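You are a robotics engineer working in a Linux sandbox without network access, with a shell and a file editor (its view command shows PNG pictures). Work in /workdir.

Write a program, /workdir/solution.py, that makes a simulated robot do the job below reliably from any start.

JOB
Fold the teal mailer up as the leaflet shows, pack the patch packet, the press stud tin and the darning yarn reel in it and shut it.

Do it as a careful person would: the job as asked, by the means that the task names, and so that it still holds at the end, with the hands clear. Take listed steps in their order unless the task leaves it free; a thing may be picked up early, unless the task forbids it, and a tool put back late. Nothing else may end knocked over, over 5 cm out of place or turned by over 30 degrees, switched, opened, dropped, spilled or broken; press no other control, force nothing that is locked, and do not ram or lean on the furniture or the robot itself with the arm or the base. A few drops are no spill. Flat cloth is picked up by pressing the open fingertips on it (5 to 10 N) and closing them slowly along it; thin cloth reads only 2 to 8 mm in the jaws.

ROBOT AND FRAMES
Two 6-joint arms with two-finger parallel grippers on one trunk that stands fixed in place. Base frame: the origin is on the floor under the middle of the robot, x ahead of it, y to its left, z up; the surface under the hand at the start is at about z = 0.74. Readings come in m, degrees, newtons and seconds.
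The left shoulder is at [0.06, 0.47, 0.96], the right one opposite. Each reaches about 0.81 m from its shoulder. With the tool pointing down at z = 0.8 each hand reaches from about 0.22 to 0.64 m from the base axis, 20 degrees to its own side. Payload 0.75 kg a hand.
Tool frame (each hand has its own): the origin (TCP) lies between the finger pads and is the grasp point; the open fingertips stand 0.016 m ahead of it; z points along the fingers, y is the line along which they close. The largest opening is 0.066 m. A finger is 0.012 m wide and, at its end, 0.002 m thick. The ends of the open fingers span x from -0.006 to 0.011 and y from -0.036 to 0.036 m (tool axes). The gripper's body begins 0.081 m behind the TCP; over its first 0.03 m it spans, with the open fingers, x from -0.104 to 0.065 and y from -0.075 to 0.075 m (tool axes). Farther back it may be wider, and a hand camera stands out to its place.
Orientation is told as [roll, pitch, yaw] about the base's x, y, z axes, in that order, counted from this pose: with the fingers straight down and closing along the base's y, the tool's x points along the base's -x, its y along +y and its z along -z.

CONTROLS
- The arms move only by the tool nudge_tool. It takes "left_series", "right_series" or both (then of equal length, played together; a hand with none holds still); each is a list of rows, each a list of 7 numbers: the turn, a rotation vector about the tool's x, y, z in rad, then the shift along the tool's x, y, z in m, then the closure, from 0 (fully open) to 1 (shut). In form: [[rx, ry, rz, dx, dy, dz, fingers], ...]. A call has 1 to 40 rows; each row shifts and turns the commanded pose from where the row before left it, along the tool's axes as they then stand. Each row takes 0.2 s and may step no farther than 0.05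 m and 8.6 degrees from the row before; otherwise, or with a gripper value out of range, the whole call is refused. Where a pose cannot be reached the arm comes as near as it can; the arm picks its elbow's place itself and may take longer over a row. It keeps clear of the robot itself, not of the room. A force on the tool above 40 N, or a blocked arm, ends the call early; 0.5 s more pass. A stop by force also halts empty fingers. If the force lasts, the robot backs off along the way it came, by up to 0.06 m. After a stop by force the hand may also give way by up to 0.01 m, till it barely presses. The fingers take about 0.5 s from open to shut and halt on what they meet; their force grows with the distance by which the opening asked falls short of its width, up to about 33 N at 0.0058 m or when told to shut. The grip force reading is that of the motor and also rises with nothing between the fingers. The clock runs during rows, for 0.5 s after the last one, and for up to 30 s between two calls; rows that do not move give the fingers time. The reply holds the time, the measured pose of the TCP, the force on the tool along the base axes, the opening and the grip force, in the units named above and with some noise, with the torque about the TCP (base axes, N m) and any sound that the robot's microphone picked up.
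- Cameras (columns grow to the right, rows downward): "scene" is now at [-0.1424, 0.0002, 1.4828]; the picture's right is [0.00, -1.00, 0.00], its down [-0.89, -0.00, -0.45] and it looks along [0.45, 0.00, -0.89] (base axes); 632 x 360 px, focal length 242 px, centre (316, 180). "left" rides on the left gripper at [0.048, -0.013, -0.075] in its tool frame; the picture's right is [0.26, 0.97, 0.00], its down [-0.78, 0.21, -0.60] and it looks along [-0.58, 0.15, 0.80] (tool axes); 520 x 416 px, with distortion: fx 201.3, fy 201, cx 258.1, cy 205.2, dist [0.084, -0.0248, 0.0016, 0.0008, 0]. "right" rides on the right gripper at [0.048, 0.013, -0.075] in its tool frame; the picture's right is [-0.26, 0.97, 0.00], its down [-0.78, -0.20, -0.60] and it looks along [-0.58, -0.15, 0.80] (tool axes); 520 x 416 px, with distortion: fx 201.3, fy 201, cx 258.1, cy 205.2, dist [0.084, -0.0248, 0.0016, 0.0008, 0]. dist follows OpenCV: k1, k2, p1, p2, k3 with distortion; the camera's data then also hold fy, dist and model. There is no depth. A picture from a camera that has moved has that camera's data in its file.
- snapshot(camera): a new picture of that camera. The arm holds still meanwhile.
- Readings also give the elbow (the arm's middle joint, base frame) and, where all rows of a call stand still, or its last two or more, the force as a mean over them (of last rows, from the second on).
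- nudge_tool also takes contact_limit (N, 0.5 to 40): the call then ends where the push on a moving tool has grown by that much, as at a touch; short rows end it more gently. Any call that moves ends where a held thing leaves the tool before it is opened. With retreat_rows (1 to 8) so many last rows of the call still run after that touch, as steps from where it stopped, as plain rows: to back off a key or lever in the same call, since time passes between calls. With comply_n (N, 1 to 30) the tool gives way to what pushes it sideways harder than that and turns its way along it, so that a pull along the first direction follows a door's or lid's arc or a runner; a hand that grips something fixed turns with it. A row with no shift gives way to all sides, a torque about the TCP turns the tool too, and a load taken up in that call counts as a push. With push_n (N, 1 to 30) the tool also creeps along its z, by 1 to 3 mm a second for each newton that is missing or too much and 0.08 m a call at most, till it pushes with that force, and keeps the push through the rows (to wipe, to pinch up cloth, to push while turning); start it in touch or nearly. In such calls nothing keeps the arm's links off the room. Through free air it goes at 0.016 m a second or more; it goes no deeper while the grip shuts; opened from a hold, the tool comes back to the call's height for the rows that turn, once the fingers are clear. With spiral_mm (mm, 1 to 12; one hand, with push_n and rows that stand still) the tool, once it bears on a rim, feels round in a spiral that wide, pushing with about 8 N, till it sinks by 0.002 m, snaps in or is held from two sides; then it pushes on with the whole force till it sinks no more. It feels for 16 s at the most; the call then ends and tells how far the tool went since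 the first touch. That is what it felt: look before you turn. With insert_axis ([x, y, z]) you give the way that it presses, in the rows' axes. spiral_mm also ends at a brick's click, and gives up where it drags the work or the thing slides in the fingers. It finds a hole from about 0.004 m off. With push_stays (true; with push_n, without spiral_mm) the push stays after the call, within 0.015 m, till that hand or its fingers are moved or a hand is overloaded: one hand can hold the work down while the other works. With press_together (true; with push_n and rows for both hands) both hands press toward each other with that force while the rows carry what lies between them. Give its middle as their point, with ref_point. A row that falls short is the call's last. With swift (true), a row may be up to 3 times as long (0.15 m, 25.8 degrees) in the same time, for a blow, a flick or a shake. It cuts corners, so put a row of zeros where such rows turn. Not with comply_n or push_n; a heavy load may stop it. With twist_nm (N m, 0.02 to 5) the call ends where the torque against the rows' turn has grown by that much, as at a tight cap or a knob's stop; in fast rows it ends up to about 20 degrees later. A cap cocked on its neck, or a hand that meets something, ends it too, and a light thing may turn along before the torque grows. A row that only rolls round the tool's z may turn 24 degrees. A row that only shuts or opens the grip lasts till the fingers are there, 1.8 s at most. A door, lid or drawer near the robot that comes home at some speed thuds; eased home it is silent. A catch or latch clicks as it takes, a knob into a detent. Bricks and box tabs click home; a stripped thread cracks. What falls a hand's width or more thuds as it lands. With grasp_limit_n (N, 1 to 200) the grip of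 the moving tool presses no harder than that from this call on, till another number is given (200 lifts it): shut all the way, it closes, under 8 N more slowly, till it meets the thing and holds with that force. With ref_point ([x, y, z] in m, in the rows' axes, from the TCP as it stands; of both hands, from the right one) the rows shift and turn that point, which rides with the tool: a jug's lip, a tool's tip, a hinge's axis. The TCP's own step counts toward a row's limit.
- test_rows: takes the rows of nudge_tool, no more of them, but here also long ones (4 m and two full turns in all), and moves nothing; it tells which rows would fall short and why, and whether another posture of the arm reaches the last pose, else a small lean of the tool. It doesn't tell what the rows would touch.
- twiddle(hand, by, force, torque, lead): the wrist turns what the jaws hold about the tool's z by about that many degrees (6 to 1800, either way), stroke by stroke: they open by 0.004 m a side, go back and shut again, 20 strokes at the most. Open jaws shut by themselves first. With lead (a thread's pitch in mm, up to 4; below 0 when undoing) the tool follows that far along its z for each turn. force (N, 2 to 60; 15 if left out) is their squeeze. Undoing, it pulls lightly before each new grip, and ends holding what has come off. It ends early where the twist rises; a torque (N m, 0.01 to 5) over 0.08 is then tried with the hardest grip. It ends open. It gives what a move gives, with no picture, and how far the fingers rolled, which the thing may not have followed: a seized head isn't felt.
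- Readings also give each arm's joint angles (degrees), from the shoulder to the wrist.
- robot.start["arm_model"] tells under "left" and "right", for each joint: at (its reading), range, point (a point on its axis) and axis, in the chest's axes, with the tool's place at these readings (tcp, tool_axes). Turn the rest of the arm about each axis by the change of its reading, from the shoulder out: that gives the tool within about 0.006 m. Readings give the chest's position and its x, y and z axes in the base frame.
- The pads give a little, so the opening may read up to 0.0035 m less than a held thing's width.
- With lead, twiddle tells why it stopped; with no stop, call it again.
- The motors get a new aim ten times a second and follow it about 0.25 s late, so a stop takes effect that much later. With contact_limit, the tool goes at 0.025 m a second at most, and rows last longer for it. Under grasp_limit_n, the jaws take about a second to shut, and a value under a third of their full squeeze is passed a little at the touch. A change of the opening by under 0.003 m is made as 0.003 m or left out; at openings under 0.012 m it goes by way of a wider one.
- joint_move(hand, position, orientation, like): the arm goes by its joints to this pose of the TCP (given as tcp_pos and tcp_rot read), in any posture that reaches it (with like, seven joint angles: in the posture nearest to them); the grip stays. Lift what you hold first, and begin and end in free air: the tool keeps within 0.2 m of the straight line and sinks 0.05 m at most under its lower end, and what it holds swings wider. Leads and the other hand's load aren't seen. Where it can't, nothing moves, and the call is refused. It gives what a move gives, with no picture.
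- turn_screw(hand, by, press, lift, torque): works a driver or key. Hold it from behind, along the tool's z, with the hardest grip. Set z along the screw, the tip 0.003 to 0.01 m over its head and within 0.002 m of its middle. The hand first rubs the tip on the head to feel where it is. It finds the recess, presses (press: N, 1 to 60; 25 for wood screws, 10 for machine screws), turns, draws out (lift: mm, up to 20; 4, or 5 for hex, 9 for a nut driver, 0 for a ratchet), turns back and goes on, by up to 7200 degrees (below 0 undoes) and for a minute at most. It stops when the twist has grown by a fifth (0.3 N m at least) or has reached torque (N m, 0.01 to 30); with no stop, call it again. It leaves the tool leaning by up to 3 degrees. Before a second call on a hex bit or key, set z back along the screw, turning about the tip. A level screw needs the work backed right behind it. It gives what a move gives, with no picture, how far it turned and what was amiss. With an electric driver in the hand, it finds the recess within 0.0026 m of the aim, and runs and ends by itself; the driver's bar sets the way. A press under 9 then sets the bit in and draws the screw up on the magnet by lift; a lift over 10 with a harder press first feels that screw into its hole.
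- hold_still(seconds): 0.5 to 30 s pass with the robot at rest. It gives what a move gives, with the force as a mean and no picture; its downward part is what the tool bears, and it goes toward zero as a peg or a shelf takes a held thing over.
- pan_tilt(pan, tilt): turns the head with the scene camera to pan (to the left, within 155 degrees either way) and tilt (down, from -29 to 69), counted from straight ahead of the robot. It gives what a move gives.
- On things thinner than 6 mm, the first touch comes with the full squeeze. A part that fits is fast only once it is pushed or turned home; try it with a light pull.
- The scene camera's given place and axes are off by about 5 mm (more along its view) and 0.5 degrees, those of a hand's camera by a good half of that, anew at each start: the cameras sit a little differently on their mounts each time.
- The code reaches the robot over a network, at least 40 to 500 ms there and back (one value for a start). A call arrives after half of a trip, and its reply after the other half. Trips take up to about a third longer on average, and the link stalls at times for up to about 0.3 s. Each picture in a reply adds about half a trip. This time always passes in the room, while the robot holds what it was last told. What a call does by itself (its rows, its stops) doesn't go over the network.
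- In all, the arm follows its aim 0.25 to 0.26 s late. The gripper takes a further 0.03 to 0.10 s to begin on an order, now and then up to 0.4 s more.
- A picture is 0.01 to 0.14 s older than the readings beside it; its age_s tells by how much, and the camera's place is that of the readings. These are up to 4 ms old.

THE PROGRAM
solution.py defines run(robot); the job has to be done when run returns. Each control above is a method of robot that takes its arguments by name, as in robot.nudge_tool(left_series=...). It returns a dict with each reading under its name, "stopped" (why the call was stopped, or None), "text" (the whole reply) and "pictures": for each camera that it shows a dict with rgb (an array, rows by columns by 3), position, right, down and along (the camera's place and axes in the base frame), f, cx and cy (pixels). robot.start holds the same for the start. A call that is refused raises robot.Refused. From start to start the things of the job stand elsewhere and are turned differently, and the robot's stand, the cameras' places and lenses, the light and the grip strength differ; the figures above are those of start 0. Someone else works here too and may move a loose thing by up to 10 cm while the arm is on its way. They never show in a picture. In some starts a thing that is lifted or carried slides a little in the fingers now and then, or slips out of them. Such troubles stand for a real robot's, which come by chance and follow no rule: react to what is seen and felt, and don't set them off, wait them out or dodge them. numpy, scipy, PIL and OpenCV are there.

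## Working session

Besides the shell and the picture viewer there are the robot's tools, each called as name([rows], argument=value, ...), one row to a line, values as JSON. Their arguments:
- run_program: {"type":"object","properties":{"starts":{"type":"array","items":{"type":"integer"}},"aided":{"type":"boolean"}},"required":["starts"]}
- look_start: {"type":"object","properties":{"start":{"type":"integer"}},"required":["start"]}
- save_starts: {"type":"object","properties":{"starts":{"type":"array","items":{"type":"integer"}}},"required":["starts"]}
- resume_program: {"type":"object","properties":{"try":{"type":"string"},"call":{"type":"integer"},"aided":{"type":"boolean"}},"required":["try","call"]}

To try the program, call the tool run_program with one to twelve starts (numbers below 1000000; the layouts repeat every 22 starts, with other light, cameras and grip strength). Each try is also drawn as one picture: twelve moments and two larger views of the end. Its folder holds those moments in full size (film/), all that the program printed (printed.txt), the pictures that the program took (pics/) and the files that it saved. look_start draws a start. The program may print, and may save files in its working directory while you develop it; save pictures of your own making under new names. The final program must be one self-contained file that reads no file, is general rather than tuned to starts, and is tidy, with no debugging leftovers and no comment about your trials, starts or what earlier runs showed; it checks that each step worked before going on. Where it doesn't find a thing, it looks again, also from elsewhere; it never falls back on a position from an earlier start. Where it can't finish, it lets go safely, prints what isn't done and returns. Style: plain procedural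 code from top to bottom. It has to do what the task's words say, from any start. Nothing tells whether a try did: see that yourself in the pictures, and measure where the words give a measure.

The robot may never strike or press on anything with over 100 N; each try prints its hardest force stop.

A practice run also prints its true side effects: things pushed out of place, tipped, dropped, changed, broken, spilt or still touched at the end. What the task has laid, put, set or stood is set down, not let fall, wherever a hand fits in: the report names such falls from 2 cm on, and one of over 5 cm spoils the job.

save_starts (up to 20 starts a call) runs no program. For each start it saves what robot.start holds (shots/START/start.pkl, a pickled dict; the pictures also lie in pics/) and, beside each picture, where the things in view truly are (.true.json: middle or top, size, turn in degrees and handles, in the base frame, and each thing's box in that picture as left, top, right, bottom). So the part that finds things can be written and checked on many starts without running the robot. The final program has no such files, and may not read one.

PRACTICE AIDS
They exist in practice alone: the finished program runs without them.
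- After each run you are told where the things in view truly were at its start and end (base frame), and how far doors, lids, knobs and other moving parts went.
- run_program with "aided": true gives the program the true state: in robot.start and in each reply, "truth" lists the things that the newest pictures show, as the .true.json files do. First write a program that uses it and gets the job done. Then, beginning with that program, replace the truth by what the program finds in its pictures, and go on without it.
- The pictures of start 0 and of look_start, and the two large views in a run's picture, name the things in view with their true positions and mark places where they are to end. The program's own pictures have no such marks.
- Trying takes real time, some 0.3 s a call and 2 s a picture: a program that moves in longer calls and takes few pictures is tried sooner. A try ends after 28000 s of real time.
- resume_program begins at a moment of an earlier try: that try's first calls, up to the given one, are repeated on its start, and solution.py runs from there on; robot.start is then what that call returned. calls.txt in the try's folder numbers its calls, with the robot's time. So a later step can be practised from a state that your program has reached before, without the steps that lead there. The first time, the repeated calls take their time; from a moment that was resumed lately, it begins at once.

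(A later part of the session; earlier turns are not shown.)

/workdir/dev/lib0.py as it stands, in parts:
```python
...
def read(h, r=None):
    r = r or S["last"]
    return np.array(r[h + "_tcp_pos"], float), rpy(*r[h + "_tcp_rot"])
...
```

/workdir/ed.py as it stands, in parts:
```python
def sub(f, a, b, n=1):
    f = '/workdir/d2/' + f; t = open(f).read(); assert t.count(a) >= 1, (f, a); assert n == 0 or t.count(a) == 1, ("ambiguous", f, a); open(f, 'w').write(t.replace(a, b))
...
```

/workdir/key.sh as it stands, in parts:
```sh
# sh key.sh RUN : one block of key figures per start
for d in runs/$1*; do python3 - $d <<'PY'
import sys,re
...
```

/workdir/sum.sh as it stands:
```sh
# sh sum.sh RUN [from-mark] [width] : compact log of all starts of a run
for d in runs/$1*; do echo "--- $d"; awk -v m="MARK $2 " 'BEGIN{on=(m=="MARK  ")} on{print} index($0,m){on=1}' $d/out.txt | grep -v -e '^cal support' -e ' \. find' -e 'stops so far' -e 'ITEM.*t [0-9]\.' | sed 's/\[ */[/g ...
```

```bash
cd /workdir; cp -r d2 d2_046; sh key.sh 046
```

```text
046_start14 flips:0 [cal] slide.. [both] b148/7 [walls] b87/-3 e14.4 [lbe] b84/0 e13.8 
  !!Trouble: the left front ear does not stay folded
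  [trouble] b84/0 e14.1 
  !!Trouble: the left front ear does not stay folded
  [trouble] b83/0 e14.4 
  !!Trouble: the left front ear does not stay folded
  [trouble] b83/0 e14.1 [lfe] b82/0 e12.6 [rbe] b84/0 e13.2 [rfe] b83/0 gap:8.4:8.4 b87 t71/0 click:2 [rwall] b88/0 gap:8.4:8.4 b88 t0/0 click:2 [lwall] b89/0 in0.78 [packet] in1.0 [tin] in1.0 [reel] [creased] w96,95 l2 t0 [wings] l3 t56 [tuck] l51 t111 l59 t113 l66 t114 l71 t115 l92 t88 [shut t686.8]
046_start2 flips:0 [cal] slide.. [both] b148/9 [walls] b86/-3 e14.4 [lbe] b84/0 e13.9 [lfe] b83/0 e12.2 [rbe] b85/0 e14.2 [rfe] b85/0 gap:8.6:8.6 b87 t76/0 click:2 [rwall] b88/0 gap:7.2:8.8 b88 t92/0 
  !!Trouble: the left wall does not stay rolled
  [trouble] b88/0 gap:8.3:8.2 b88 t92/88 
  !!Trouble: the left wall does not stay rolled
  [trouble] b88/0 gap:7.0:6.7 b88 t92/88 
  !!Trouble: the left wall does not stay rolled
  [trouble] b88/0 gap:6.7:6.4 b88 t92/88 
  !!Trouble: the left wall does not stay rolled
  [trouble] 
  !!NOT DONE lwall
 
046_start20 flips:0 [cal] slide 
  !!>> stopped in row 7 (right hand): the force on the tool passed its limit at 40 N (the readings are from after 
  
  !!Trouble: a move was cut short
  [trouble] slide.. [both] b149/7 [walls] b88/-5 e14.3 [lbe] b84/0 e13.6 [lfe] b83/0 e13.9 [rbe] b86/0 e15.0 [rfe] b85/0 gap:8.5:8.5 b87 t74/0 click:2 [rwall] b88/0 gap:8.8:8.8 b88 t0/0 click:2 [lwall] b89/0 in0.82 [packet] in1.0 [tin] in1.0 [reel] [creased] w97,95 l0 t0 [wings] l2 t55 [tuck] l53 t118 l58 t121 l64 t120 l70 t119 l92 t88 [shut t768.8]
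046_start21 flips:0 [cal] slide.. [both] b149/8 [walls] b88/-2 e14.2 [lbe] b84/0 e14.2 [lfe] b84/0 e13.9 [rbe] b86/0 e14.2 [rfe] b85/0 gap:8.6:8.9 b87 t80/0 click:2 [rwall] b88/0 gap:8.6:8.9 b88 t95/0 click:2 [lwall] b89/0 in0.71 [packet] in1.0 [tin] in1.0 [reel] [creased] w95,96 l0 t0 [wings] l2 t55 [tuck] l53 t106 l59 t108 l65 t105 l70 t104 l91 t88 [shut t743.3]
046_start4 flips:0 [cal] slide... [both] b147/8 [walls] b87/-2 e14.2 [lbe] b84/0 e14.1 [lfe] b84/0 e14.2 [rbe] b85/0 e13.8 [rfe] b85/0 gap:8.5:8.5 b86 t72/0 click:2 [rwall] b88/0 gap:8.6:8.6 b88 t95/0 click:2 [lwall] b89/0 in0.86 [packet] in1.0 [tin] in1.0 [reel] [creased] w96,96 l0 t0 [wings] l2 t55 [tuck] l51 t112 
  !!>> stopped in row 3 (left hand): the held thing left the tool; the commanded pose is now the measured one
  l58 t113 l65 t113 
  !!>> stopped in row 1 (left hand): the held thing left the tool; the commanded pose is now the measured one
  l70 t110 l92 t88 [shut t633.8]
046_start5 flips:0 [cal] slide.. [both] b148/8 [walls] b88/-4 e14.3 [lbe] b85/0 e14.4 [lfe] b84/0 e12.3 
  !!Trouble: the right back ear does not stay folded
  [trouble] b86/0 e13.8 [rbe] b85/0 e14.1 [rfe] b84/0 gap:8.7:8.9 b86 t79/0 click:2 [rwall] b88/0 gap:9.0:9.2 b89 t93/0 click:2 [lwall] b90/0 in0.92 [packet] in1.0 [tin] in1.0 [reel] [creased] w96,95 l0 t0 [wings] l0 t55 [tuck] l52 t110 l57 t111 l66 t111 l70 t110 l92 t88 [shut t601.5]
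046_start7 flips:0 [cal] slide.. [both] b148/10 [walls] b87/-2 e13.3 [lbe] b84/2 e14.6 [lfe] b83/2 e13.0 [rbe] b85/2 e13.9 [rfe] b85/2 gap:9.0:9.0 b88 t80/0 click:2 [rwall] b88/2 gap:8.7:8.7 b88 t95/0 click:2 [lwall] b89/2 
  !!>> stopped in row 5 (left hand): the held thing left the tool; the commanded pose is now the measured one
  
  !!Trouble: the left hand lost its grip
  [trouble] in0.71 [packet] in1.0 [tin] in1.0 [reel] [creased] w93,95 l3 t0 [wings] l4 t55 [tuck] l53 t110 l60 t112 l68 t112 l72 t111 l92 t88 [shut t646.1]
046_start9 flips:0 [cal] slide... [both] b150/7 [walls] b88/-4 e14.0 [lbe] b86/0 e13.8 [lfe] b85/0 e14.3 [rbe] b85/0 e14.0 [rfe] b85/0 gap:8.4:8.4 b88 t72/0 click:2 [rwall] b88/0 gap:8.6:8.6 b88 t90/0 click:2 [lwall] b90/0 in0.86 [packet] in1.0 [tin] in1.0 [reel] [creased] w95,95 l0 t0 [wings] l0 t55 [tuck] l54 t106 l60 t109 l68 t109 l72 t108 l92 t88 [shut t654.4]
```

```bash
cd /workdir && sh sum.sh 046_start2/ rwall 330 2>/dev/null | head -5; sh sum.sh 046_start2 rwall 330 | head -30; cat lv.py
```

```text
--- runs/046_start2/calls.txt
--- runs/046_start2/film
--- runs/046_start2/film.png
--- runs/046_start2/log.pkl
--- runs/046_start2/out.txt
--- runs/046_start2
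#40 pinch<hold_front t319 p [5 378.5 0.4] r [0.1 0 -1.3] front=89 back=88 Lfe=92 Lbe=93 ERR [-0.9 0.4 -0.2] [-0.1 0.3 0 ] Lfe+8 Rtop-4 n 233
#41 pinch<hold_front t323 p [4.6 379.4 0.4] r [0.1 0 -1.8] front=89 back=88 Lfe=92 Lbe=93 Rtop=91 ERR [-0.8 0.3 -0.3] [-0.1 0.2 -0.1] Lfe+8 Rtop-5 n 189
#42 hold_front t330 p [0 382 1.6] r [-0.6 0.5 -0.2] front=89 back=88 Lfe=73 Lbe=93? Rtop=91 ERR [0.3 0.7 -1.3] [0.3 -0.1 -0.1] Lfe+27 Rtop-5 n 204
#43 (roll_wall) t342 p [1.7 383 1.3] r [-0.4 0.5 -0.7] front=89 back=88 Lfe=103 Lbe=93? Rtop=91 Linner=9 | R dp [0 2 0] dr [0 -1 0] err [1 -1 -1] F [5 -4 5]
 gap 7.2 8.8
#44 (roll_wall) t347 p [2 383.1 0.4] r [0.2 0.1 -0.3] front=89 back=88 Lfe=93 Lbe=93? Rtop=92 Linner=7 | R dp [-1 2 0] dr [-1 0 0] err [1 0 -2] F [3 -2 6]
#45 roll_wall t351 p [1.5 383.2 0.6] r [-0.2 0.3 -0.6] front=89 back=88 Lfe=92 Lbe=93 Louter=7 Rtop=92 Rinner=87 ERR [-1.5 1 -0.3] [0.4 0.1 -0.2] Lfe+4 Louter+29 Rtop-6 Linner+47 Rinner+6 n 253
Trouble: the left wall does not stay rolled
#46 (attempt) t351 p [1.5 383.2 0.6] r [-0.2 0.3 -0.6] front=89 back=88 Lfe=92 Lbe=93 Louter=7? Rtop=92 Rinner=87 | R dp [-2 1 0] dr [0 -1 0] err [0 0 -2] F [3 -3 4]
== MARK trouble t 351.0
#47 hold_front t361 p [4.5 377.3 0.2] r [0.2 0 -0.4] front=90 back=88 Lfe=92 Lbe=93 Louter=7? Rtop=92 Rinner=87 ERR [-1.5 0.2 -0.1] [-0.3 0.2 -0.5] Lfe+4 Rtop-6 Rinner+6 n 156
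#48 (roll_wall) t369 p [4.1 377.4 0.1] r [0.2 0 -0.5] front=90 back=88? Lfe=92 Lbe=93 Louter=6 Ltop=88 Rtop=92 Rinner=87 | R dp [-2 0 -1] dr [-1 -1 0] err [2 -2 -1] F [4 -4 5]
 gap 8.3 8.2
#49 (roll_wall) t374 p [3.8 377.4 0.1] r [0.2 0 -0.5] front=90 back=88? Lfe=87 Lbe=93 Louter=6 Ltop=88 Rtop=92 Rinner=87 | R dp [-2 0 0] dr [-1 -1 0] err [2 -2 -1] F [4 -4 5]
#50 roll_wall t378 p [3.8 377.4 0.2] r [0.1 0.1 -0.5] front=90 back=88 Lfe=87 Lbe=93 Louter=6? Ltop=88? Rtop=92 Rinner=87 ERR [-2.1 0.3 0.1] [0 0.3 -0.2] Lfe+4 Lbe+3 Rtop-6 Linner+47 Rinner+6 n 249
Trouble: the left wall does not stay rolled
#51 (attempt) t378 p [3.8 377.4 0.2] r [0.1 0.1 -0.5] front=90 back=88 Lfe=87 Lbe=93 Louter=6? Ltop=88? Rtop=92 Rinner=87 | R dp [-2 0 0] dr [-1 -1 0] err [2 -2 -1] F [3 -3 5]
== MARK trouble t 378.1
#52 hold_front t387 p [3.7 378.2 0.3] r [0.2 0 -0.3] front=90 back=88 Lfe=87 Lbe=93 Louter=6? Ltop=88? Rtop=92 Rinner=87 ERR [-1.3 0.4 -0.2] [-0.3 0.2 -0.4] Lfe+4 Lbe+3 Rtop-6 Rinner+6 n 151
#53 (roll_wall) t395 p [3 378.6 0.2] r [0.3 0 -0.5] front=90 back=88 Lfe=87 Lbe=93 Louter=6 Ltop=88 Rtop=92 Rinner=87 | R dp [-2 0 -1] dr [-1 0 0] err [0 -1 -1] F [7 -7 7]
 gap 7.0 6.7
#54 (roll_wall) t400 p [2.6 378.7 0.1] r [0.3 0 -0.5] front=90 back=88? Lfe=88 Lbe=93 Louter=6 Ltop=88 Rtop=92 Rinner=87 | R dp [-2 0 0] dr [-1 0 0] err [0 0 -1] F [6 -5 6]
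#55 roll_wall t404 p [2.5 379 0.2] r [0.3 0 -0.7] front=90 back=88 Lfe=88 Lbe=93 Louter=6? Ltop=88? Rtop=92 Rinner=87 ERR [-1.9 0.5 0.2] [-0.3 0.3 0.1] Lfe+4 Lbe+3 Rtop-6 Linner+47 Rinner+6 n 249
Trouble: the left wall does not stay rolled
#56 (attempt) t404 p [2.5 379 0.2] r [0.3 0 -0.7] front=90 back=88 Lfe=88 Lbe=93 Louter=6? Ltop=88? Rtop=92 Rinner=87 | R dp [-2 0 0] dr [-1 -1 0] err [0 0 -1] F [5 -5 6]
== MARK trouble t 404.2
#57 hold_front t413 p [0.9 379.4 0.2] r [0.2 0 -0.3] front=90 back=88 Lfe=88 Lbe=93 Louter=6? Ltop=88? Rtop=92 Rinner=87 ERR [-0.6 0.6 -0.1] [-0.3 0.2 -0.3] Lfe+4 Lbe+3 Rtop-6 Rinner+6 n 152
#58 (roll_wall) t421 p [0 379.6 0.2] r [0.3 0 -0.5] front=90 back=88 Lfe=88 Lbe=93 Louter=6 Ltop=88 Rtop=92 Rinner=87 | R dp [-1 0 0] dr [0 0 0] err [-2 1 -1] F [6 -2 9]
 gap 6.7 6.4
# python3 lv.py RUN idx... [c=cols] [s=scale] [o: overlay estimate] [t: overlay truth] -> v/a.png ; idx may be f3 for a film frame
import sys
exec(open('/workdir/d2/vt.py').read())
a=sys.argv[1:]; L=load(a[0]); cols=3; sc=1.0; ov=None; ims=[]
for x in a[1:]:
    if x.startswith('c='): cols=int(x[2:])
    elif x.startswith('s='): sc=float(x[2:])
    elif x in 'ot': ov={'o':'box','t':'true'}[x]
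for x in a[1:]:
    if x[0]=='f': ims.append(cv2.resize(cv2.imread(sorted(glob.glob(rundir(a[0])+'/film/*'))[int(x[1:])]),(520,416)))
    if not x[0].isdigit(): continue
    i,_,j=x.partition('.'); e=L[int(i)]
    for k,v in enumerate(views_of(a[0],e,L)):
        if j and str(k) not in j: continue
        ims.append(plain(v,e['box'],e.get(ov) if ov else None,"%s %s"%(i,e['tag'])))
sheet(ims,cols,sc)
```

```bash
cd /workdir && sh sum.sh 046_start14 lbe 300 | head -24; sh sum.sh 046_start5 lfe 300 | head -12; sh sum.sh 046_start20 cal 300 | head -16
```

```text
--- runs/046_start14
#20 hold_front t213 p [-2.8 378.3 2.2] r [-1.6 0.4 0.4] front=88 back=84 Lbe=93 Rbe=-13 ERR [0.1 1.8 -1.9] [1 -0.5 -0.1] Rbe+5 n 239
#21 fold_ear t224 p [-1.6 381.2 1.5] r [-1.5 0.1 -0.3] front=88 back=84 Lfe=162 Lbe=92 Rbe=-13 ERR [-0.5 2.4 -1.2] [1.1 -0.4 -0.6] Rbe+5 n 191
 ear 13.8 [-0.7 -4.9 -2.1]
#22 fold_ear t227 p [-1.8 380.6 1.5] r [-1.1 0 -0.1] front=88 back=84 Lfe=92 Lbe=92 Rbe=-13 ERR [0.2 0.4 -1.1] [0.5 0 -0.1] Lfe-92 Rbe+5 n 295
Trouble: the left front ear does not stay folded
#23 (attempt) t227 p [-1.8 380.6 1.5] r [-1.1 0 -0.1] front=88 back=84 Lfe=92 Lbe=92 Rbe=-13 | R dp [0 2 0] dr [-1 0 0] err [-2 1 1] F [4 -2 3]
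== MARK trouble t 227.2
#24 hold_front t238 p [0 377.1 0.8] r [-0.7 0.1 0.2] front=89 back=84 Lfe=92 Lbe=92 Rbe=-13 ERR [-0.3 1.4 -0.6] [0.2 -0.1 0 ] Lfe-94 Rbe+5 n 247
#25 fold_ear t251 p [3.1 379.7 0.1] r [0 0.1 -0.8] front=90 back=84 Lfe=161 Lbe=92 Rbe=-13 ERR [-0.8 1.3 0.1] [-0.4 -0.3 -0.4] Rbe+5 n 202
 ear 14.1 [-3.5 -3.8 -2.4]
#26 fold_ear t253 p [3 379.3 0.1] r [0 0.1 -0.6] front=90 back=84 Lfe=96 Lbe=92 Rbe=-13 ERR [0.4 0.5 0.2] [-0.3 0 0 ] Lfe-95 Rbe+5 n 360
Trouble: the left front ear does not stay folded
#27 (attempt) t253 p [3 379.3 0.1] r [0 0.1 -0.6] front=90 back=84 Lfe=96 Lbe=92 Rbe=-13 | R dp [0 -1 -1] dr [-1 0 0] err [2 0 -3] F [3 -1 7]
== MARK trouble t 253.7
#28 hold_front t264 p [-1.8 380.4 1 ] r [-0.6 0.1 -0.2] front=89 back=83 Lfe=96 Lbe=92 Rbe=-13 ERR [-0.1 1 -0.8] [0 -0.3 0 ] Lfe-97 Rbe+5 n 246
#29 fold_ear t278 p [-1.8 382 0.3] r [-0.2 0.1 -0.4] front=89 back=83 Lfe=161 Lbe=92 Rbe=-13 ERR [-0.3 2.2 -0.1] [-0.2 -0.4 -0.6] Rbe+5 n 187
 ear 14.4 [-1.4 -4.2 -2.3]
#30 fold_ear t281 p [-2.3 381.5 0.3] r [0 0.1 -0.2] front=89 back=83 Lfe=96 Lbe=92 Rbe=-13 ERR [0.7 0.2 0 ] [-0.1 0 0.1] Lfe-95 Rbe+5 n 314
Trouble: the left front ear does not stay folded
#31 (attempt) t281 p [-2.3 381.5 0.3] r [0 0.1 -0.2] front=89 back=83 Lfe=96 Lbe=92 Rbe=-13 | R dp [1 0 0] dr [-1 0 0] err [-2 2 0] F [3 -1 4]
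== MARK trouble t 281.1
#32 hold_front t292 p [-0.1 378 0.1] r [0 0 -0.1] front=90 back=83 Lfe=96 Lbe=92 Rbe=-13 ERR [-0.1 0.6 0 ] [-0.6 -0.2 0 ] Lfe-97 Rbe+5 n 256
#33 fold_ear t305 p [1.6 379.6 0.1] r [0.1 0.1 -1 ] front=90 back=83 Lfe=162 Lbe=92 Rbe=-13 ERR [-0.7 1.4 0.1] [-0.4 -0.3 -0.6] Lbe+3 Rbe+5 n 197
--- runs/046_start5
#22 pinch<hold_front t217 p [0.8 378.1 -0.1] r [0 -0.1 -0.7] front=89 back=84 Lfe=93 Lbe=93 Rbe=-13 ERR [1 0.6 0.2] [-0.1 -0.1 0 ] Rbe+5 n 332
#23 pinch<hold_front t221 p [1.1 379 0.2] r [0.1 0.1 -1.2] front=89 back=84 Lfe=93 Lbe=93 Rbe=-13 ERR [0.5 0.6 -0.1] [-0.2 -0.1 0 ] Rbe+5 n 236
#24 hold_front t228 p [0.8 378.9 0.7] r [0.1 -0.3 -0.6] front=89 back=84 Lfe=93 Lbe=93? Rbe=-13 ERR [-0.3 0.7 -0.6] [-0.2 0.1 0.1] n 249
#25 fold_ear t240 p [-3.3 378.3 0.3] r [0 0 1.5] front=90 back=92 Lfe=93 Lbe=93? Rbe=164 ERR [0.1 0.8 -0.2] [0 0 0] lid+4 Rbe-4 n 207
 ear 12.3 [8.3 0.9 -3.2]
#26 fold_ear t242 p [-1.9 377.9 0.5] r [-0.1 0 -0.1] front=90 back=86 Lfe=93 Lbe=93 Rbe=94 ERR [-0.2 0.3 -0.3] [-0.2 -0.1 -0.2] n 341
Trouble: the right back ear does not stay folded
#27 (attempt) t242 p [-1.9 377.9 0.5] r [-0.1 0 -0.1] front=90 back=86 Lfe=93 Lbe=93 Rbe=94 | L dp [0 0 1] dr [-1 0 0] err [-2 0 0] F [2 1 -1]
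== MARK trouble t 242.6
#28 hold_front t252 p [-1.3 379.6 0.2] r [0.1 0 0.5] front=90 back=86 Lfe=93 Lbe=93 Rbe=94 ERR [-0.1 0.9 -0.1] [-0.4 0 0 ] n 253
#29 fold_ear t264 p [-0.9 380.9 0.2] r [0.2 0 1.1] front=90 back=91 Lfe=93 Lbe=93 Rbe=164 ERR [0.1 0.6 0 ] [-0.2 -0.1 0 ] Rbe-4 n 208
--- runs/046_start20
 ITEM patch packet [-203.2 327.1 9 ] -13.0 0 t 97.2
 patch packet gap 42.8
#1 (pick_up) t114 p [70.9 313.3 -0.4] r [0 0 -12.1] 
 ITEM patch packet [-321.2 328.5 9 ] -13.0 1 t 118.5
#2 (set_down) t118 p [70.9 313.3 -0.4] r [0 0 -12.1] 
#3 slide_to t125 p [70.9 313.3 -0.4] r [0 0 -12.1] ERR [0.1 -0.1 0.4] [-0.1 0.1 0 ] n 236
 onward {-1: np.float64(-62.860478255775426), 1: np.float64(-2.2973539314567333)}
#4 slide_to t130 p [70.9 313.2 -0.4] r [0 0 -12.1] ERR [0.2 -0.1 0.3] [-0.1 0 0 ] n 466
 >> stopped in row 7 (right hand): the force on the tool passed its limit at 40 N (the readings are from after the stop); the commanded pose is now the measured one
Trouble: a move was cut short
#5 (attempt) t141 p [58.2 310.5 0.6] r [-0.1 0 -7.9] 
== MARK trouble t 141.3
#6 slide_to t163 p [60.1 306.2 0.6] r [0 0 -8.1] ERR [0.2 -0.3 -0.6] [0 0.2 0.2] n 230
 onward {-1: np.float64(-39.05510962161072), 1: np.float64(0.7511377232225057)}
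#7 slide_to t171 p [60.1 306.2 0.6] r [0 0 -8.1] ERR [-0.1 0 -0.6] [-0.1 0 0.1] n 389
```

```bash
cd /workdir && python3 lv.py 046_start2 42 43 44 45 48 f11 c=3 s=1.0 && cp v/a.png v/b.png && python3 lv.py 046_start14 22 o c=2 s=1.3 && cat d2/e_see.py
```

```text
# ---------------------------------------------------------------- seeing

def make_rim():
    """Points along the panels' outlines with their panel, outward direction and kind, and a map of the panels."""
    names = list(PANELS)
    labels = np.full((600, 600), -1, np.int32)
    points, outward, owner = [], [], []
    for k, name in enumerate(names):
        outline = np.array(PANELS[name][3], float)
        cv2.fillPoly(labels, [np.round(outline + 300).astype(np.int32)], k)
        for a, b in zip(outline, np.roll(outline, -1, 0)):
            length = np.linalg.norm(b - a)
            count = int(length / 5)
            for u in (np.arange(count) + 1) / (count + 1):
                points.append([*(a + (b - a) * u), MID])
                outward.append([(b - a)[1] / length, (a - b)[0] / length, 0])
                owner.append(k)
    points, outward = np.array(points), np.array(outward)
    beyond = np.round(points + 1.2 * outward + 300).astype(int)
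    neighbour = labels[beyond[:, 1], beyond[:, 0]]
    joined = lambda a, b: b >= 0 and (PANELS[names[a]][0] == names[b] or PANELS[names[b]][0] == names[a])
    return points, outward, np.array(owner), np.array([not joined(a, b) for a, b in zip(owner, neighbour)]), labels


def carried_by(name):
    return [name] + carried_by(PANELS[name][0]) if name != "base" else []


RIM, RIM_OUT, RIM_PANEL, RIM_CUT, PANEL_MAP = make_rim()
MOVED_BY = np.array([[crease in carried_by(name) for crease in CREASES] for name in PANELS])


def make_view(s, picture):
    """A picture with what is needed to place it; s is a hand or the scene camera."""
    rgb = cv2.GaussianBlur(picture["rgb"].astype(np.float32), (0, 0), 0.6)
    axes = Rotation.from_matrix(TO_TABLE @ np.column_stack([picture[k] for k in ("right", "down", "along")])).as_matrix()
    view = dict(s=s, rgb=rgb, bright=np.percentile(rgb.max(2), 90), place=to_table(picture["position"]), axes=axes,
                f=vec(picture["f"], picture.get("fy", picture["f"])), centre=vec(picture["cx"], picture["cy"]),
                dist=vec(*picture.get("dist", (0, 0, 0, 0, 0))))
    if s != SCENE:
        p, R = pose_read(s)
        view.update(q=motor_joints(s), place=R.T @ (view["place"] - p), axes=R.T @ axes)
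    return placed(view)


def placed(view):
    """The view with the camera's true place c and axes R, by the calibration."""
    s = view["s"]
    p, R = (view["place"], view["axes"]) if s == SCENE else true_pose(s, view["q"])
    c, axes = (p, R) if s == SCENE else (p + R @ view["place"], R @ view["axes"])
    return dict(view, pivot=p, c=c + axes @ S["mount"][s][:3], R=axes @ turn(S["mount"][s][3:]))


def project(view, points):
    local = (points - view["c"]) @ view["R"]
    x, y = (local[..., i] / np.maximum(local[..., 2], 1) for i in (0, 1))
    k1, k2, p1, p2, k3 = view["dist"]
    r = np.minimum(x * x + y * y, 3)
    gain = 1 + r * (k1 + r * (k2 + r * k3))
    return np.stack([x * gain + 2 * p1 * x * y + p2 * (r + 2 * x * x), y * gain + p1 * (r + 2 * y * y) + 2 * p2 * x * y], -1) * view["f"] + view["centre"]


def colours(view, pixels):
    """The colours at a two-dimensional array of places; black outside the picture."""
    return cv2.remap(view["rgb"], pixels.astype(np.float32), None, cv2.INTER_LINEAR)


def tealness(rgb):
    return (rgb[..., 1] - rgb[..., 0]) / (rgb[..., 1] + rgb[..., 0] + 30)


def background(view, rgb):
    """Where a colour is neither the mailer's face nor the dark robot."""
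    level = rgb.max(-1) / view["bright"]
    return (tealness(rgb) < 0.1) & ((level > 0.7) | ((level > 0.35) & (rgb[..., 0] > 1.3 * rgb[..., 2])))


def first_hit(c, points, placed_panels, skip):
    """How far beyond each point (below 0: before it) the ray from c first meets a panel other than its own."""
    nearest = np.full(len(points), np.inf)
    length = np.linalg.norm(points - c, axis=1)
    for k, (p0, R0) in enumerate(placed_panels):
        start, way = (c - p0) @ R0, (points - c) @ R0
        t = (MID - start[2]) / (way[:, 2] + 1e-9)
        x, y = np.clip(start[:2] + t[:, None] * way[:, :2] + 300.5, 0, 599).astype(int).T
        nearest = np.where((PANEL_MAP[y, x] == k) & (t > 0) & (skip != k), np.minimum(nearest, (t - 1) * length), nearest)
    return nearest


def outline_in(view, box):
    """The rim points where teal should end in a view: panel, place, pixel, normal and pixels per mm of motion."""
    panels = list(frames(box).values())
    p0, R0 = (np.array([panel[i] for panel in panels])[RIM_PANEL] for i in (0, 1))
    points, out = p0 + np.einsum("nij,nj->ni", R0, RIM), np.einsum("nij,nj->ni", R0, RIM_OUT)
    ray = points - view["c"]
    distance = np.linalg.norm(ray, axis=1)
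    ray /= distance[:, None]
    facing = -(ray * R0[:, :, 2]).sum(1)
    across = np.cross(np.cross(R0[:, :, 2], out), ray) * -np.sign(facing)[:, None]
    slant = np.linalg.norm(across, axis=1)
    across /= slant[:, None] + 1e-9
    points = points + MID * np.where(RIM_CUT[:, None], R0[:, :, 2] * np.sign(facing)[:, None], across)
    pixels = project(view, points)
    scale = view["f"][0] / distance
    keep = ((ray @ view["R"][:, 2] > 0.5) & (slant > 0.3) & (abs(facing) * scale > 0.06)
            & ((pixels > 4) & (pixels < vec(*view["rgb"].shape[1::-1]) - 5)).all(1))
    points, pixels, across, panel, scale = points[keep], pixels[keep], across[keep], RIM_PANEL[keep], scale[keep]
    cut_face = (RIM_CUT * -CARD * (ray * out).sum(1))[keep] * scale
    free = np.isinf(first_hit(view["c"], points + across * (1 + 2 / scale)[:, None], panels, panel))
    keep = (first_hit(view["c"], points, panels, panel) > -4) & (free | (cut_face > 1.5))
    points, pixels, across = points[keep], pixels[keep], across[keep]
    slopes = np.stack([project(view, points + 0.1 * axis) - pixels for axis in EYE], -1) / 0.1
    along = np.einsum("nij,nj->ni", slopes, np.cross(across, points - view["c"]))
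    normal = along[:, ::-1] * (-1, 1) / np.linalg.norm(along, axis=1)[:, None]
    gain = np.einsum("ni,nij->nj", normal, slopes)
    sign = np.sign((gain * across).sum(1))[:, None]
    return panel[keep], points, pixels, normal * sign, gain * sign


def teal_ends(view, pixels, normals, reach):
    """How many pixels along its normal from each pixel the nearest end of the teal is; nan where there is none."""
    if not len(pixels):
        return np.zeros(0)
    count = int(2 * reach.max()) + 5
    steps = np.arange(-count, count + 1) / 2
    rgb = colours(view, pixels[:, None] + normals[:, None] * steps[:, None])
    green = rgb[..., 1] - rgb[..., 0]
    fall = green[:, :-2] - green[:, 2:]
    before, peak, after = fall[:, 2:-4], fall[:, 3:-3], fall[:, 4:-2]
    found = (peak > 4) & (peak >= before) & (peak > after) & (tealness(rgb[:, :-8]) > 0.14) & background(view, rgb[:, 8:])
    offsets = steps[4:-4] + 0.25 * (after - before) / np.maximum(2 * peak - before - after, 1e-3)
    offsets = np.where(found & (abs(offsets) < reach[:, None]), offsets, np.inf)
    best = offsets[np.arange(len(pixels)), abs(offsets).argmin(1)]
    return np.where(np.isinf(best), np.nan, best)


def twists(points, axes):
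    """The motions, as columns of turn and shift, that one degree about each axis makes."""
    return np.radians(np.hstack([axes, np.cross(points, axes)])).T


def free_motions(point, axes=EYE):
    return np.hstack([np.vstack([0 * EYE, axes]), twists(point, axes.T)])


def box_motions(box):
    """The motions of each panel for a change of the box's place, turn and creases."""
    panels = frames(box)
    hinges = [(panels[name][0] + panels[name][1] @ vec(*PANELS[name][1], MID), panels[name][1] @ vec(*PANELS[name][2], 0)) for name in CREASES]
    motions = np.hstack([free_motions(box["p"]), twists(*map(np.array, zip(*hinges)))])
    return motions * np.hstack([np.ones((len(PANELS), 6)), MOVED_BY])[:, None]


def changed(box, x):
    return dict({name: box[name] + a for name, a in zip(CREASES, x[6:])}, p=box["p"] + x[:3], R=turn(x[3:6]) @ box["R"])


def shifted(view, x):
    """The view with its camera moved, and turned about the fingertips or the head."""
    return dict(view, c=view["pivot"] + turn(x[3:]) @ (view["c"] - view["pivot"]) + x[:3], R=turn(x[3:]) @ view["R"])


def edge_rows(view, box, motions, cov):
    """Finds the outline in a view. motions tells how each unknown moves each panel against the camera."""
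    panel, points, pixels, normals, gain = outline_in(view, box)
    J = np.einsum("ni,nik->nk", np.hstack([np.cross(points, gain), gain]), motions[panel])
    noise = np.hypot(0.25, 0.4 * np.linalg.norm(gain, axis=1))
    spread = np.sqrt(((J @ cov) * J).sum(1) + noise ** 2)
    offsets = teal_ends(view, pixels, normals, np.clip(2.5 * spread, 2, 50))
    seen = np.isfinite(offsets)
    return J[seen] / noise[seen, None], offsets[seen] / noise[seen], (spread / noise)[seen]


def robust_step(rows, J0, r0):
    """The change that fits the edge rows best, given the plain rows J0 x = r0, and its covariance."""
    J, r, spread = (np.concatenate(part) for part in zip(*rows))
    x = np.zeros(J.shape[1])
    for narrow in (1, 0.8, 0.6, 0.5):
        weight = 0.15 / (1 + ((r - J @ x) / np.maximum(narrow * spread, 1.5)) ** 2) ** 2
        cov = np.linalg.inv((J.T * weight) @ J + J0.T @ J0)
        x = cov @ ((J.T * weight) @ r + J0.T @ r0)
    return x, cov, (abs(r - J @ x) < 2).sum()


def fit_box(views, guess, doubt, slack, holds):
    """Fits the mailer's place and creases to views. doubt: how far each may be from the guess; slack: each camera."""
    count = len(doubt)
    sigma = np.concatenate([doubt, *slack])
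    x, cov = np.zeros(len(sigma)), np.diag(sigma ** 2)
    for _ in range(12):
        box = changed(guess, x[:count])
        motions = np.pad(box_motions(box), ((0, 0), (0, 0), (0, len(x) - count)))
        J0, r0, rows = [np.diag(1 / sigma)], [-x / sigma], []
        for i, view in enumerate(views):
            own, relative = slice(count + 6 * i, count + 6 * i + 6), motions.copy()
            relative[:, :, own] = -free_motions(view["pivot"])
            rows.append(edge_rows(shifted(view, x[own]), box, relative, cov))
        for (panel, point, axes), (p, R), play_in_grip in holds:
            held = on(panel, point, axes, box=box)
            motion, local = motions[list(PANELS).index(panel)], frames(box)[panel][1].T
            J0.append(np.vstack([local @ (motion[3:] + np.cross(motion[:3].T, held["p"]).T), local @ np.degrees(motion[:3])]) / play_in_grip[:, None])
            r0.append(np.concatenate([local @ (p - held["p"]), local @ turn_of(R @ held["R"].T)]) / play_in_grip)
        step, sure, support = robust_step(rows, np.vstack(J0), np.concatenate(r0))
        x, cov = x + step, 0.5 * cov + 0.5 * sure
    return changed(guess, x[:count]), np.sqrt(np.diag(sure))[:count], support


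def fit_cameras(views, guess):
    """Fits the errors of both arms and of the cameras' mounts, and the flat blank's place, to views of that blank."""
    sigma = np.concatenate([(6, 6, 0.2, 0.03, 0.03, 2), (3, 3, 4.5, 0.3, 0.3, 0.3)]
                           + [(1.7, 1.7, 3, 0.2, 0.2, 0.2, 1.2, 0.6, 0.6, 3, 1.5, 2, 3, 3, 1.2, 0.2, 0.2, 0.01)] * 2)
    first = {SCENE: 6, LEFT: 12, RIGHT: 30}
    x, cov = np.zeros(len(sigma)), np.diag(sigma ** 2)
    for _ in range(18):
        for s, i in first.items():
            S["mount"][s] = x[i:i + 6]
            if s != SCENE:
                S["arm"][s] = x[i + 6:i + 18]
        box, rows = dict(guess, p=guess["p"] + x[:3], R=turn(x[3:6]) @ guess["R"]), []
        for view in map(placed, views):
            s, motions = view["s"], np.zeros((6, len(x)))
            own = [free_motions(view["c"], view["R"])]
            if s != SCENE:
                own += [twists(*chain(s, view["q"] + S["arm"][s][:6])[2:]), free_motions(shoulder(s))]
            motions[:, :6] = free_motions(box["p"])
            motions[:, first[s]:first[s] + 6 * len(own)] = -np.hstack(own)
            rows.append(edge_rows(view, box, np.broadcast_to(motions, (len(PANELS), 6, len(x))), cov))
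        step, sure, support = robust_step(rows, np.diag(1 / sigma), -x / sigma)
        x, cov = x + step, 0.55 * cov + 0.45 * sure
    return box, [(abs(r) < 2).mean() if len(r) > 20 else 0 for _, r, _ in rows]
```

View /workdir/v/b.png

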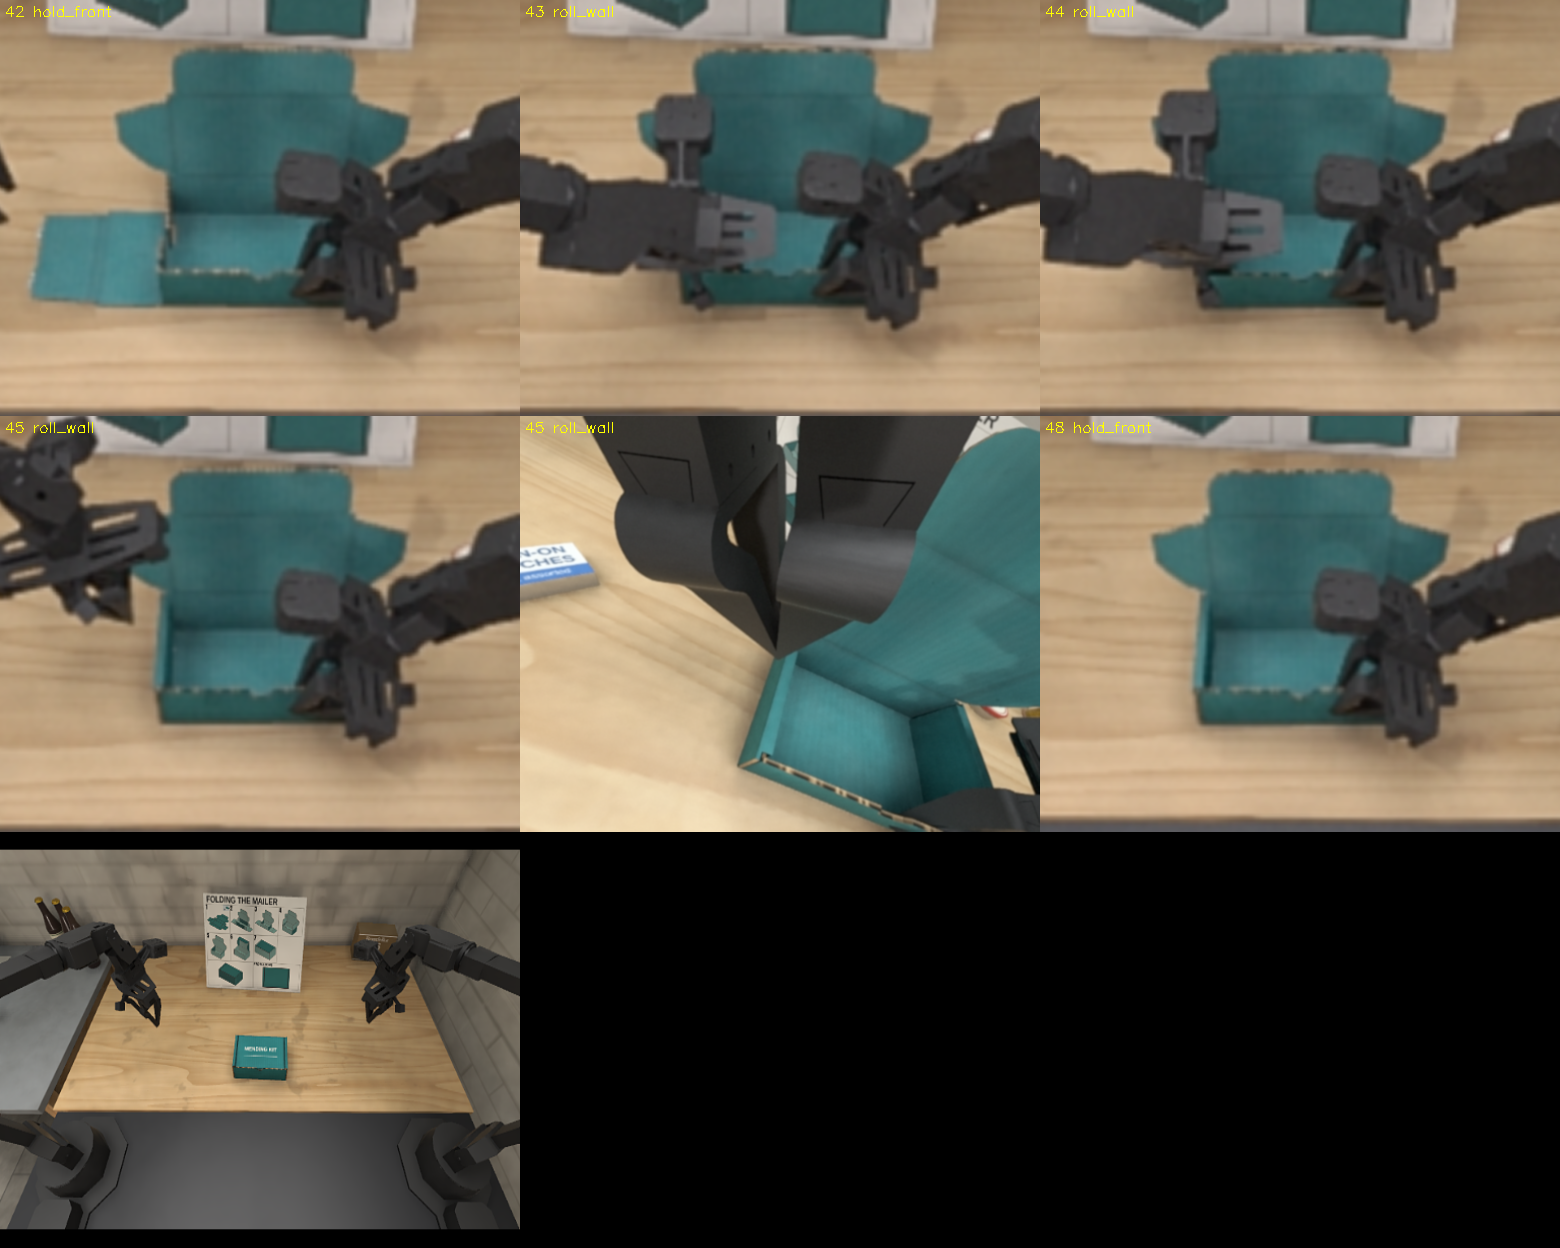

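View /workdir/v/a.png

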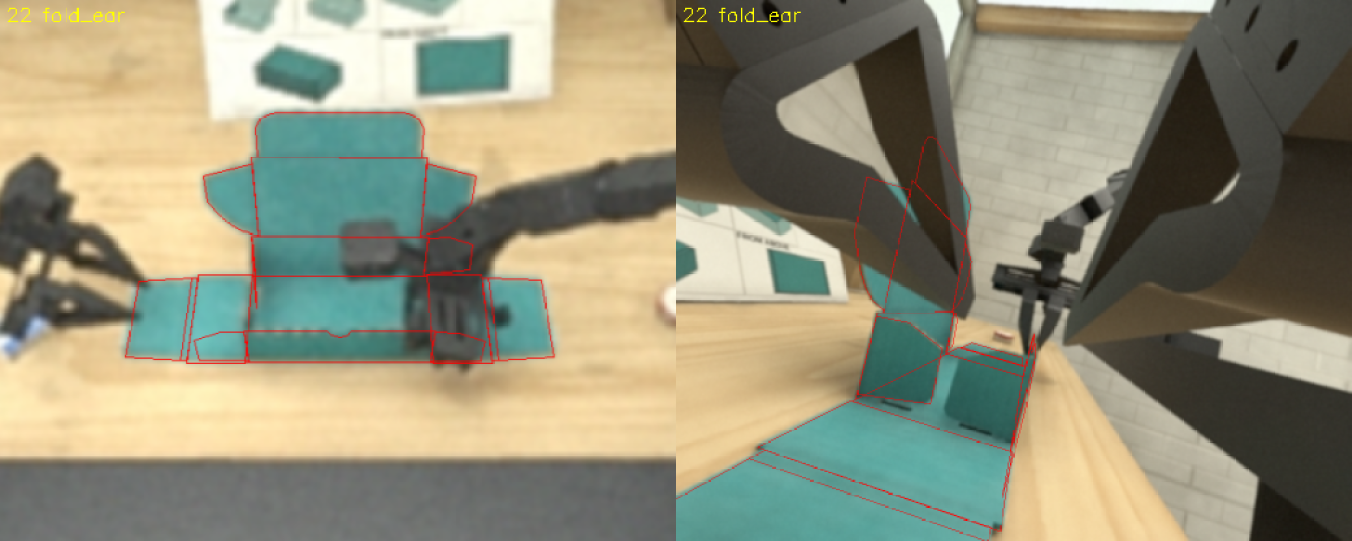

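```bash
cd /workdir && grep -n "glob" d2/vt.py d2/c_dev.py call.sh d2/t*.py | head; cat call.sh; cat ed.py
```

```text
d2/vt.py:1:import pickle,glob,sys,time
d2/vt.py:8:def rundir(run): return sorted(glob.glob('/workdir/runs/'+run+'*'))[-1]
d2/vt.py:11:    files=sorted((f for f in glob.glob(rundir(run)+'/pics/*.json') if not f.endswith('true.json')),key=lambda f:int(f.split('/')[-1].split('_')[0]))[-L[-1]['count']:]
d2/c_dev.py:4:DRY = "dry" in globals()
d2/c_dev.py:20:    import glob
d2/c_dev.py:23:        d = glob.glob("/workdir/runs/" + run + "*")[0]; H = pickle.load(open(d + "/state.pkl", "rb"))
d2/t3.py:7:    T=json.load(open(glob.glob('/workdir/shots/%d/pics/*scene*.true.json'%n)[0])); T=T if isinstance(T,list) else [x for x in T.values() if isinstance(x,list)][0]
d2/t4.py:5:for d in sorted(glob.glob('/workdir/runs/045*')):
d2/t5.py:6:for d in sorted(glob.glob('/workdir/runs/045*')):
d2/t6.py:7:    files={int(f.split('/')[-1].split('_')[0]):f for f in glob.glob(d+'/pics/*.json') if not f.endswith('true.json')}
# usage: sh call.sh RUN mark -> call number
d=$(ls -d runs/$1* | tail -1); t=$(grep "MARK $2 " $d/out.txt | tail -1 | awk '{print $5}'); awk -v t=$t '$2<=t+0.05 && $4!="snapshot"{n=$1} END{print n}' $d/calls.txt
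def sub(f, a, b, n=1):
    f = '/workdir/d2/' + f; t = open(f).read(); assert t.count(a) >= 1, (f, a); assert n == 0 or t.count(a) == 1, ("ambiguous", f, a); open(f, 'w').write(t.replace(a, b))
def func(f, name, text):
    import re
    f = '/workdir/d2/' + f; t = open(f).read(); m = re.search(r'^def %s\(.*?(?=^\S|\Z)' % name, t, re.S | re.M); assert m, name
    tail = re.search(r'\n*$', m[0])[0]; open(f, 'w').write(t[:m.start()] + text.strip('\n') + tail + t[m.end():])
```

```bash
cd /workdir && python3 - <<'E'
exec(open('ed.py').read())
sub('vt.py',"sorted(glob.glob('/workdir/runs/'+run+'*'))[-1]","sorted(glob.glob('/workdir/runs/'+run+'*'),key=len)[0]")
sub('c_dev.py','glob.glob("/workdir/runs/" + run + "*")[0]','min(glob.glob("/workdir/runs/" + run + "*"), key=len)')
E
sed -i 's/ls -d runs\/\$1\* | tail -1/ls -d runs\/$1* | head -1/' call.sh
sed -i 's|for d in runs/$1\*; do|for d in $(ls -d runs/$1 2>/dev/null \|\| ls -d runs/$1*); do|' sum.sh key.sh
python3 lv.py 046_start2 42 43 44 45 48 f11 c=3 s=1.0; sh sum.sh 046_start2 walls 250 | grep -i -e lfe -e ear | head -20
```

```text
#19 fold_ear t220 p [-0.6 380.8 1.9] r [-1.5 0.3 -1.4] front=88 back=90 Lbe=164 Rbe=-13 Lwing=4 ERR [0.3 1.6 -1.6] [1.1 -0.3 -0.4] Lbe-4 Rbe+5 Lwing-4 n 216
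 ear 14.4 [-1.6 -0.8 -1.8]
#20 fold_ear t222 p [-2.6 379.7 2.5] r [-1.8 0.5 -0.1] front=88 back=84 Lbe=93 Rbe=-13 ERR [1.1 0.9 -2 ] [0.9 -0.4 -0.2] Rbe+5 n 345
#22 fold_ear t235 p [0.8 381.6 1.4] r [-1.5 0.1 -1 ] front=88 back=84 Lfe=161 Lbe=93 Rbe=-13 ERR [0.4 1.9 -1.3] [1.2 -0.2 -0.4] Rbe+5 n 195
 ear 13.9 [-3.4 -3 -2.1]
#23 fold_ear t238 p [0.5 380.9 1.5] r [-1.4 0.1 -0.8] front=88 back=84 Lfe=92 Lbe=93? Rbe=-13 ERR [0.7 0.3 -1 ] [0.8 -0.1 -0.1] Lfe+4 Rbe+5 n 358
== MARK lfe t 238.0
#24 pinch<hold_front t240 p [0.5 380.9 1.2] r [-1.1 0.1 -0.9] front=89 back=84 Lfe=92 Lbe=93 Rbe=-13 ERR [1 0.6 -0.8] [0.6 -0.1 0 ] Lfe+4 Rbe+5 n 324
#25 pinch<hold_front t243 p [1.6 382.4 0.9] r [-1 -0.1 -1.6] front=89 back=83 Lfe=92 Lbe=93 Rbe=-13 ERR [0.2 0.5 -0.7] [0.8 0.1 0 ] Lfe+4 Rbe+5 n 216
#26 hold_front t249 p [-0.2 380.3 1.3] r [-0.6 -0.2 -0.1] front=89 back=83 Lfe=92 Lbe=93 Rbe=-13 ERR [0.2 0.5 -1 ] [0.3 0.2 0.1] Lfe+4 Rbe+3 n 249
#27 fold_ear t261 p [-1.3 379 0.2] r [0.2 0 0.2] front=90 back=89 Lfe=92 Lbe=93 Rbe=165 ERR [0.3 0 -0.1] [-0.3 0 0 ] lid+4 Lfe+4 Rbe-5 n 216
 ear 12.2 [2.3 1.8 -1.7]
#28 fold_ear t263 p [-0.5 378.2 0.2] r [0.2 0 -0.3] front=90 back=86 Lfe=92 Lbe=93 Rbe=94 ERR [0 0.2 -0.1] [-0.4 0 -0.1] Lfe+5 n 319
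#29 hold_front t266 p [2.8 379.9 1.8] r [-0.4 -0.8 -0.2] front=89 back=85 Lfe=92 Lbe=93 Rbe=94 ERR [-0.5 0.8 -1.5] [0.2 0.7 0.3] Lfe+5 n 247
#30 fold_ear t276 p [-0.5 381.4 0.1] r [0 0 0.9] front=90 back=85 Lfe=92 Rfe=160 Lbe=93 Rbe=94 ERR [0 0.2 0 ] [-0.1 0.1 0 ] Lfe+5 n 193
 ear 14.2 [4.3 -1.4 -1.9]
#31 fold_ear t279 p [-0.6 381.3 0.1] r [0 0 0.9] front=90 back=85 Lfe=92 Rfe=91 Lbe=93 Rbe=94 ERR [-0.8 0 0.1] [0.1 0 -0.2] Lfe+6 Rfe+4 n 364
#32 hold_front t281 p [1.5 378.2 0.6] r [-0.1 -0.2 -0.3] front=90 back=85 Lfe=92 Rfe=91 Lbe=93 Rbe=94 ERR [-0.2 0.5 -0.5] [-0.1 0.2 0 ] Lfe+6 Rfe+4 n 241
#33 (stand_back_wall) t286 p [2.8 377.1 1.1] r [-0.5 -0.3 -0.7] front=90 back=92 Lfe=92 Rfe=91 Lbe=93 Rbe=94 | L dp [0 0 0] dr [-1 0 0] err [1 -1 1] F [5 5 -6]
#34 stand_back_wall t289 p [2.8 377.2 1.4] r [-0.8 -0.4 -0.6] front=89 back=88 Lfe=92 Rfe=91 Lbe=93 Rbe=94 ERR [-0.3 0.9 -1.2] [0.5 0.3 0.1] Lfe+6 Rfe+4 n 243
```

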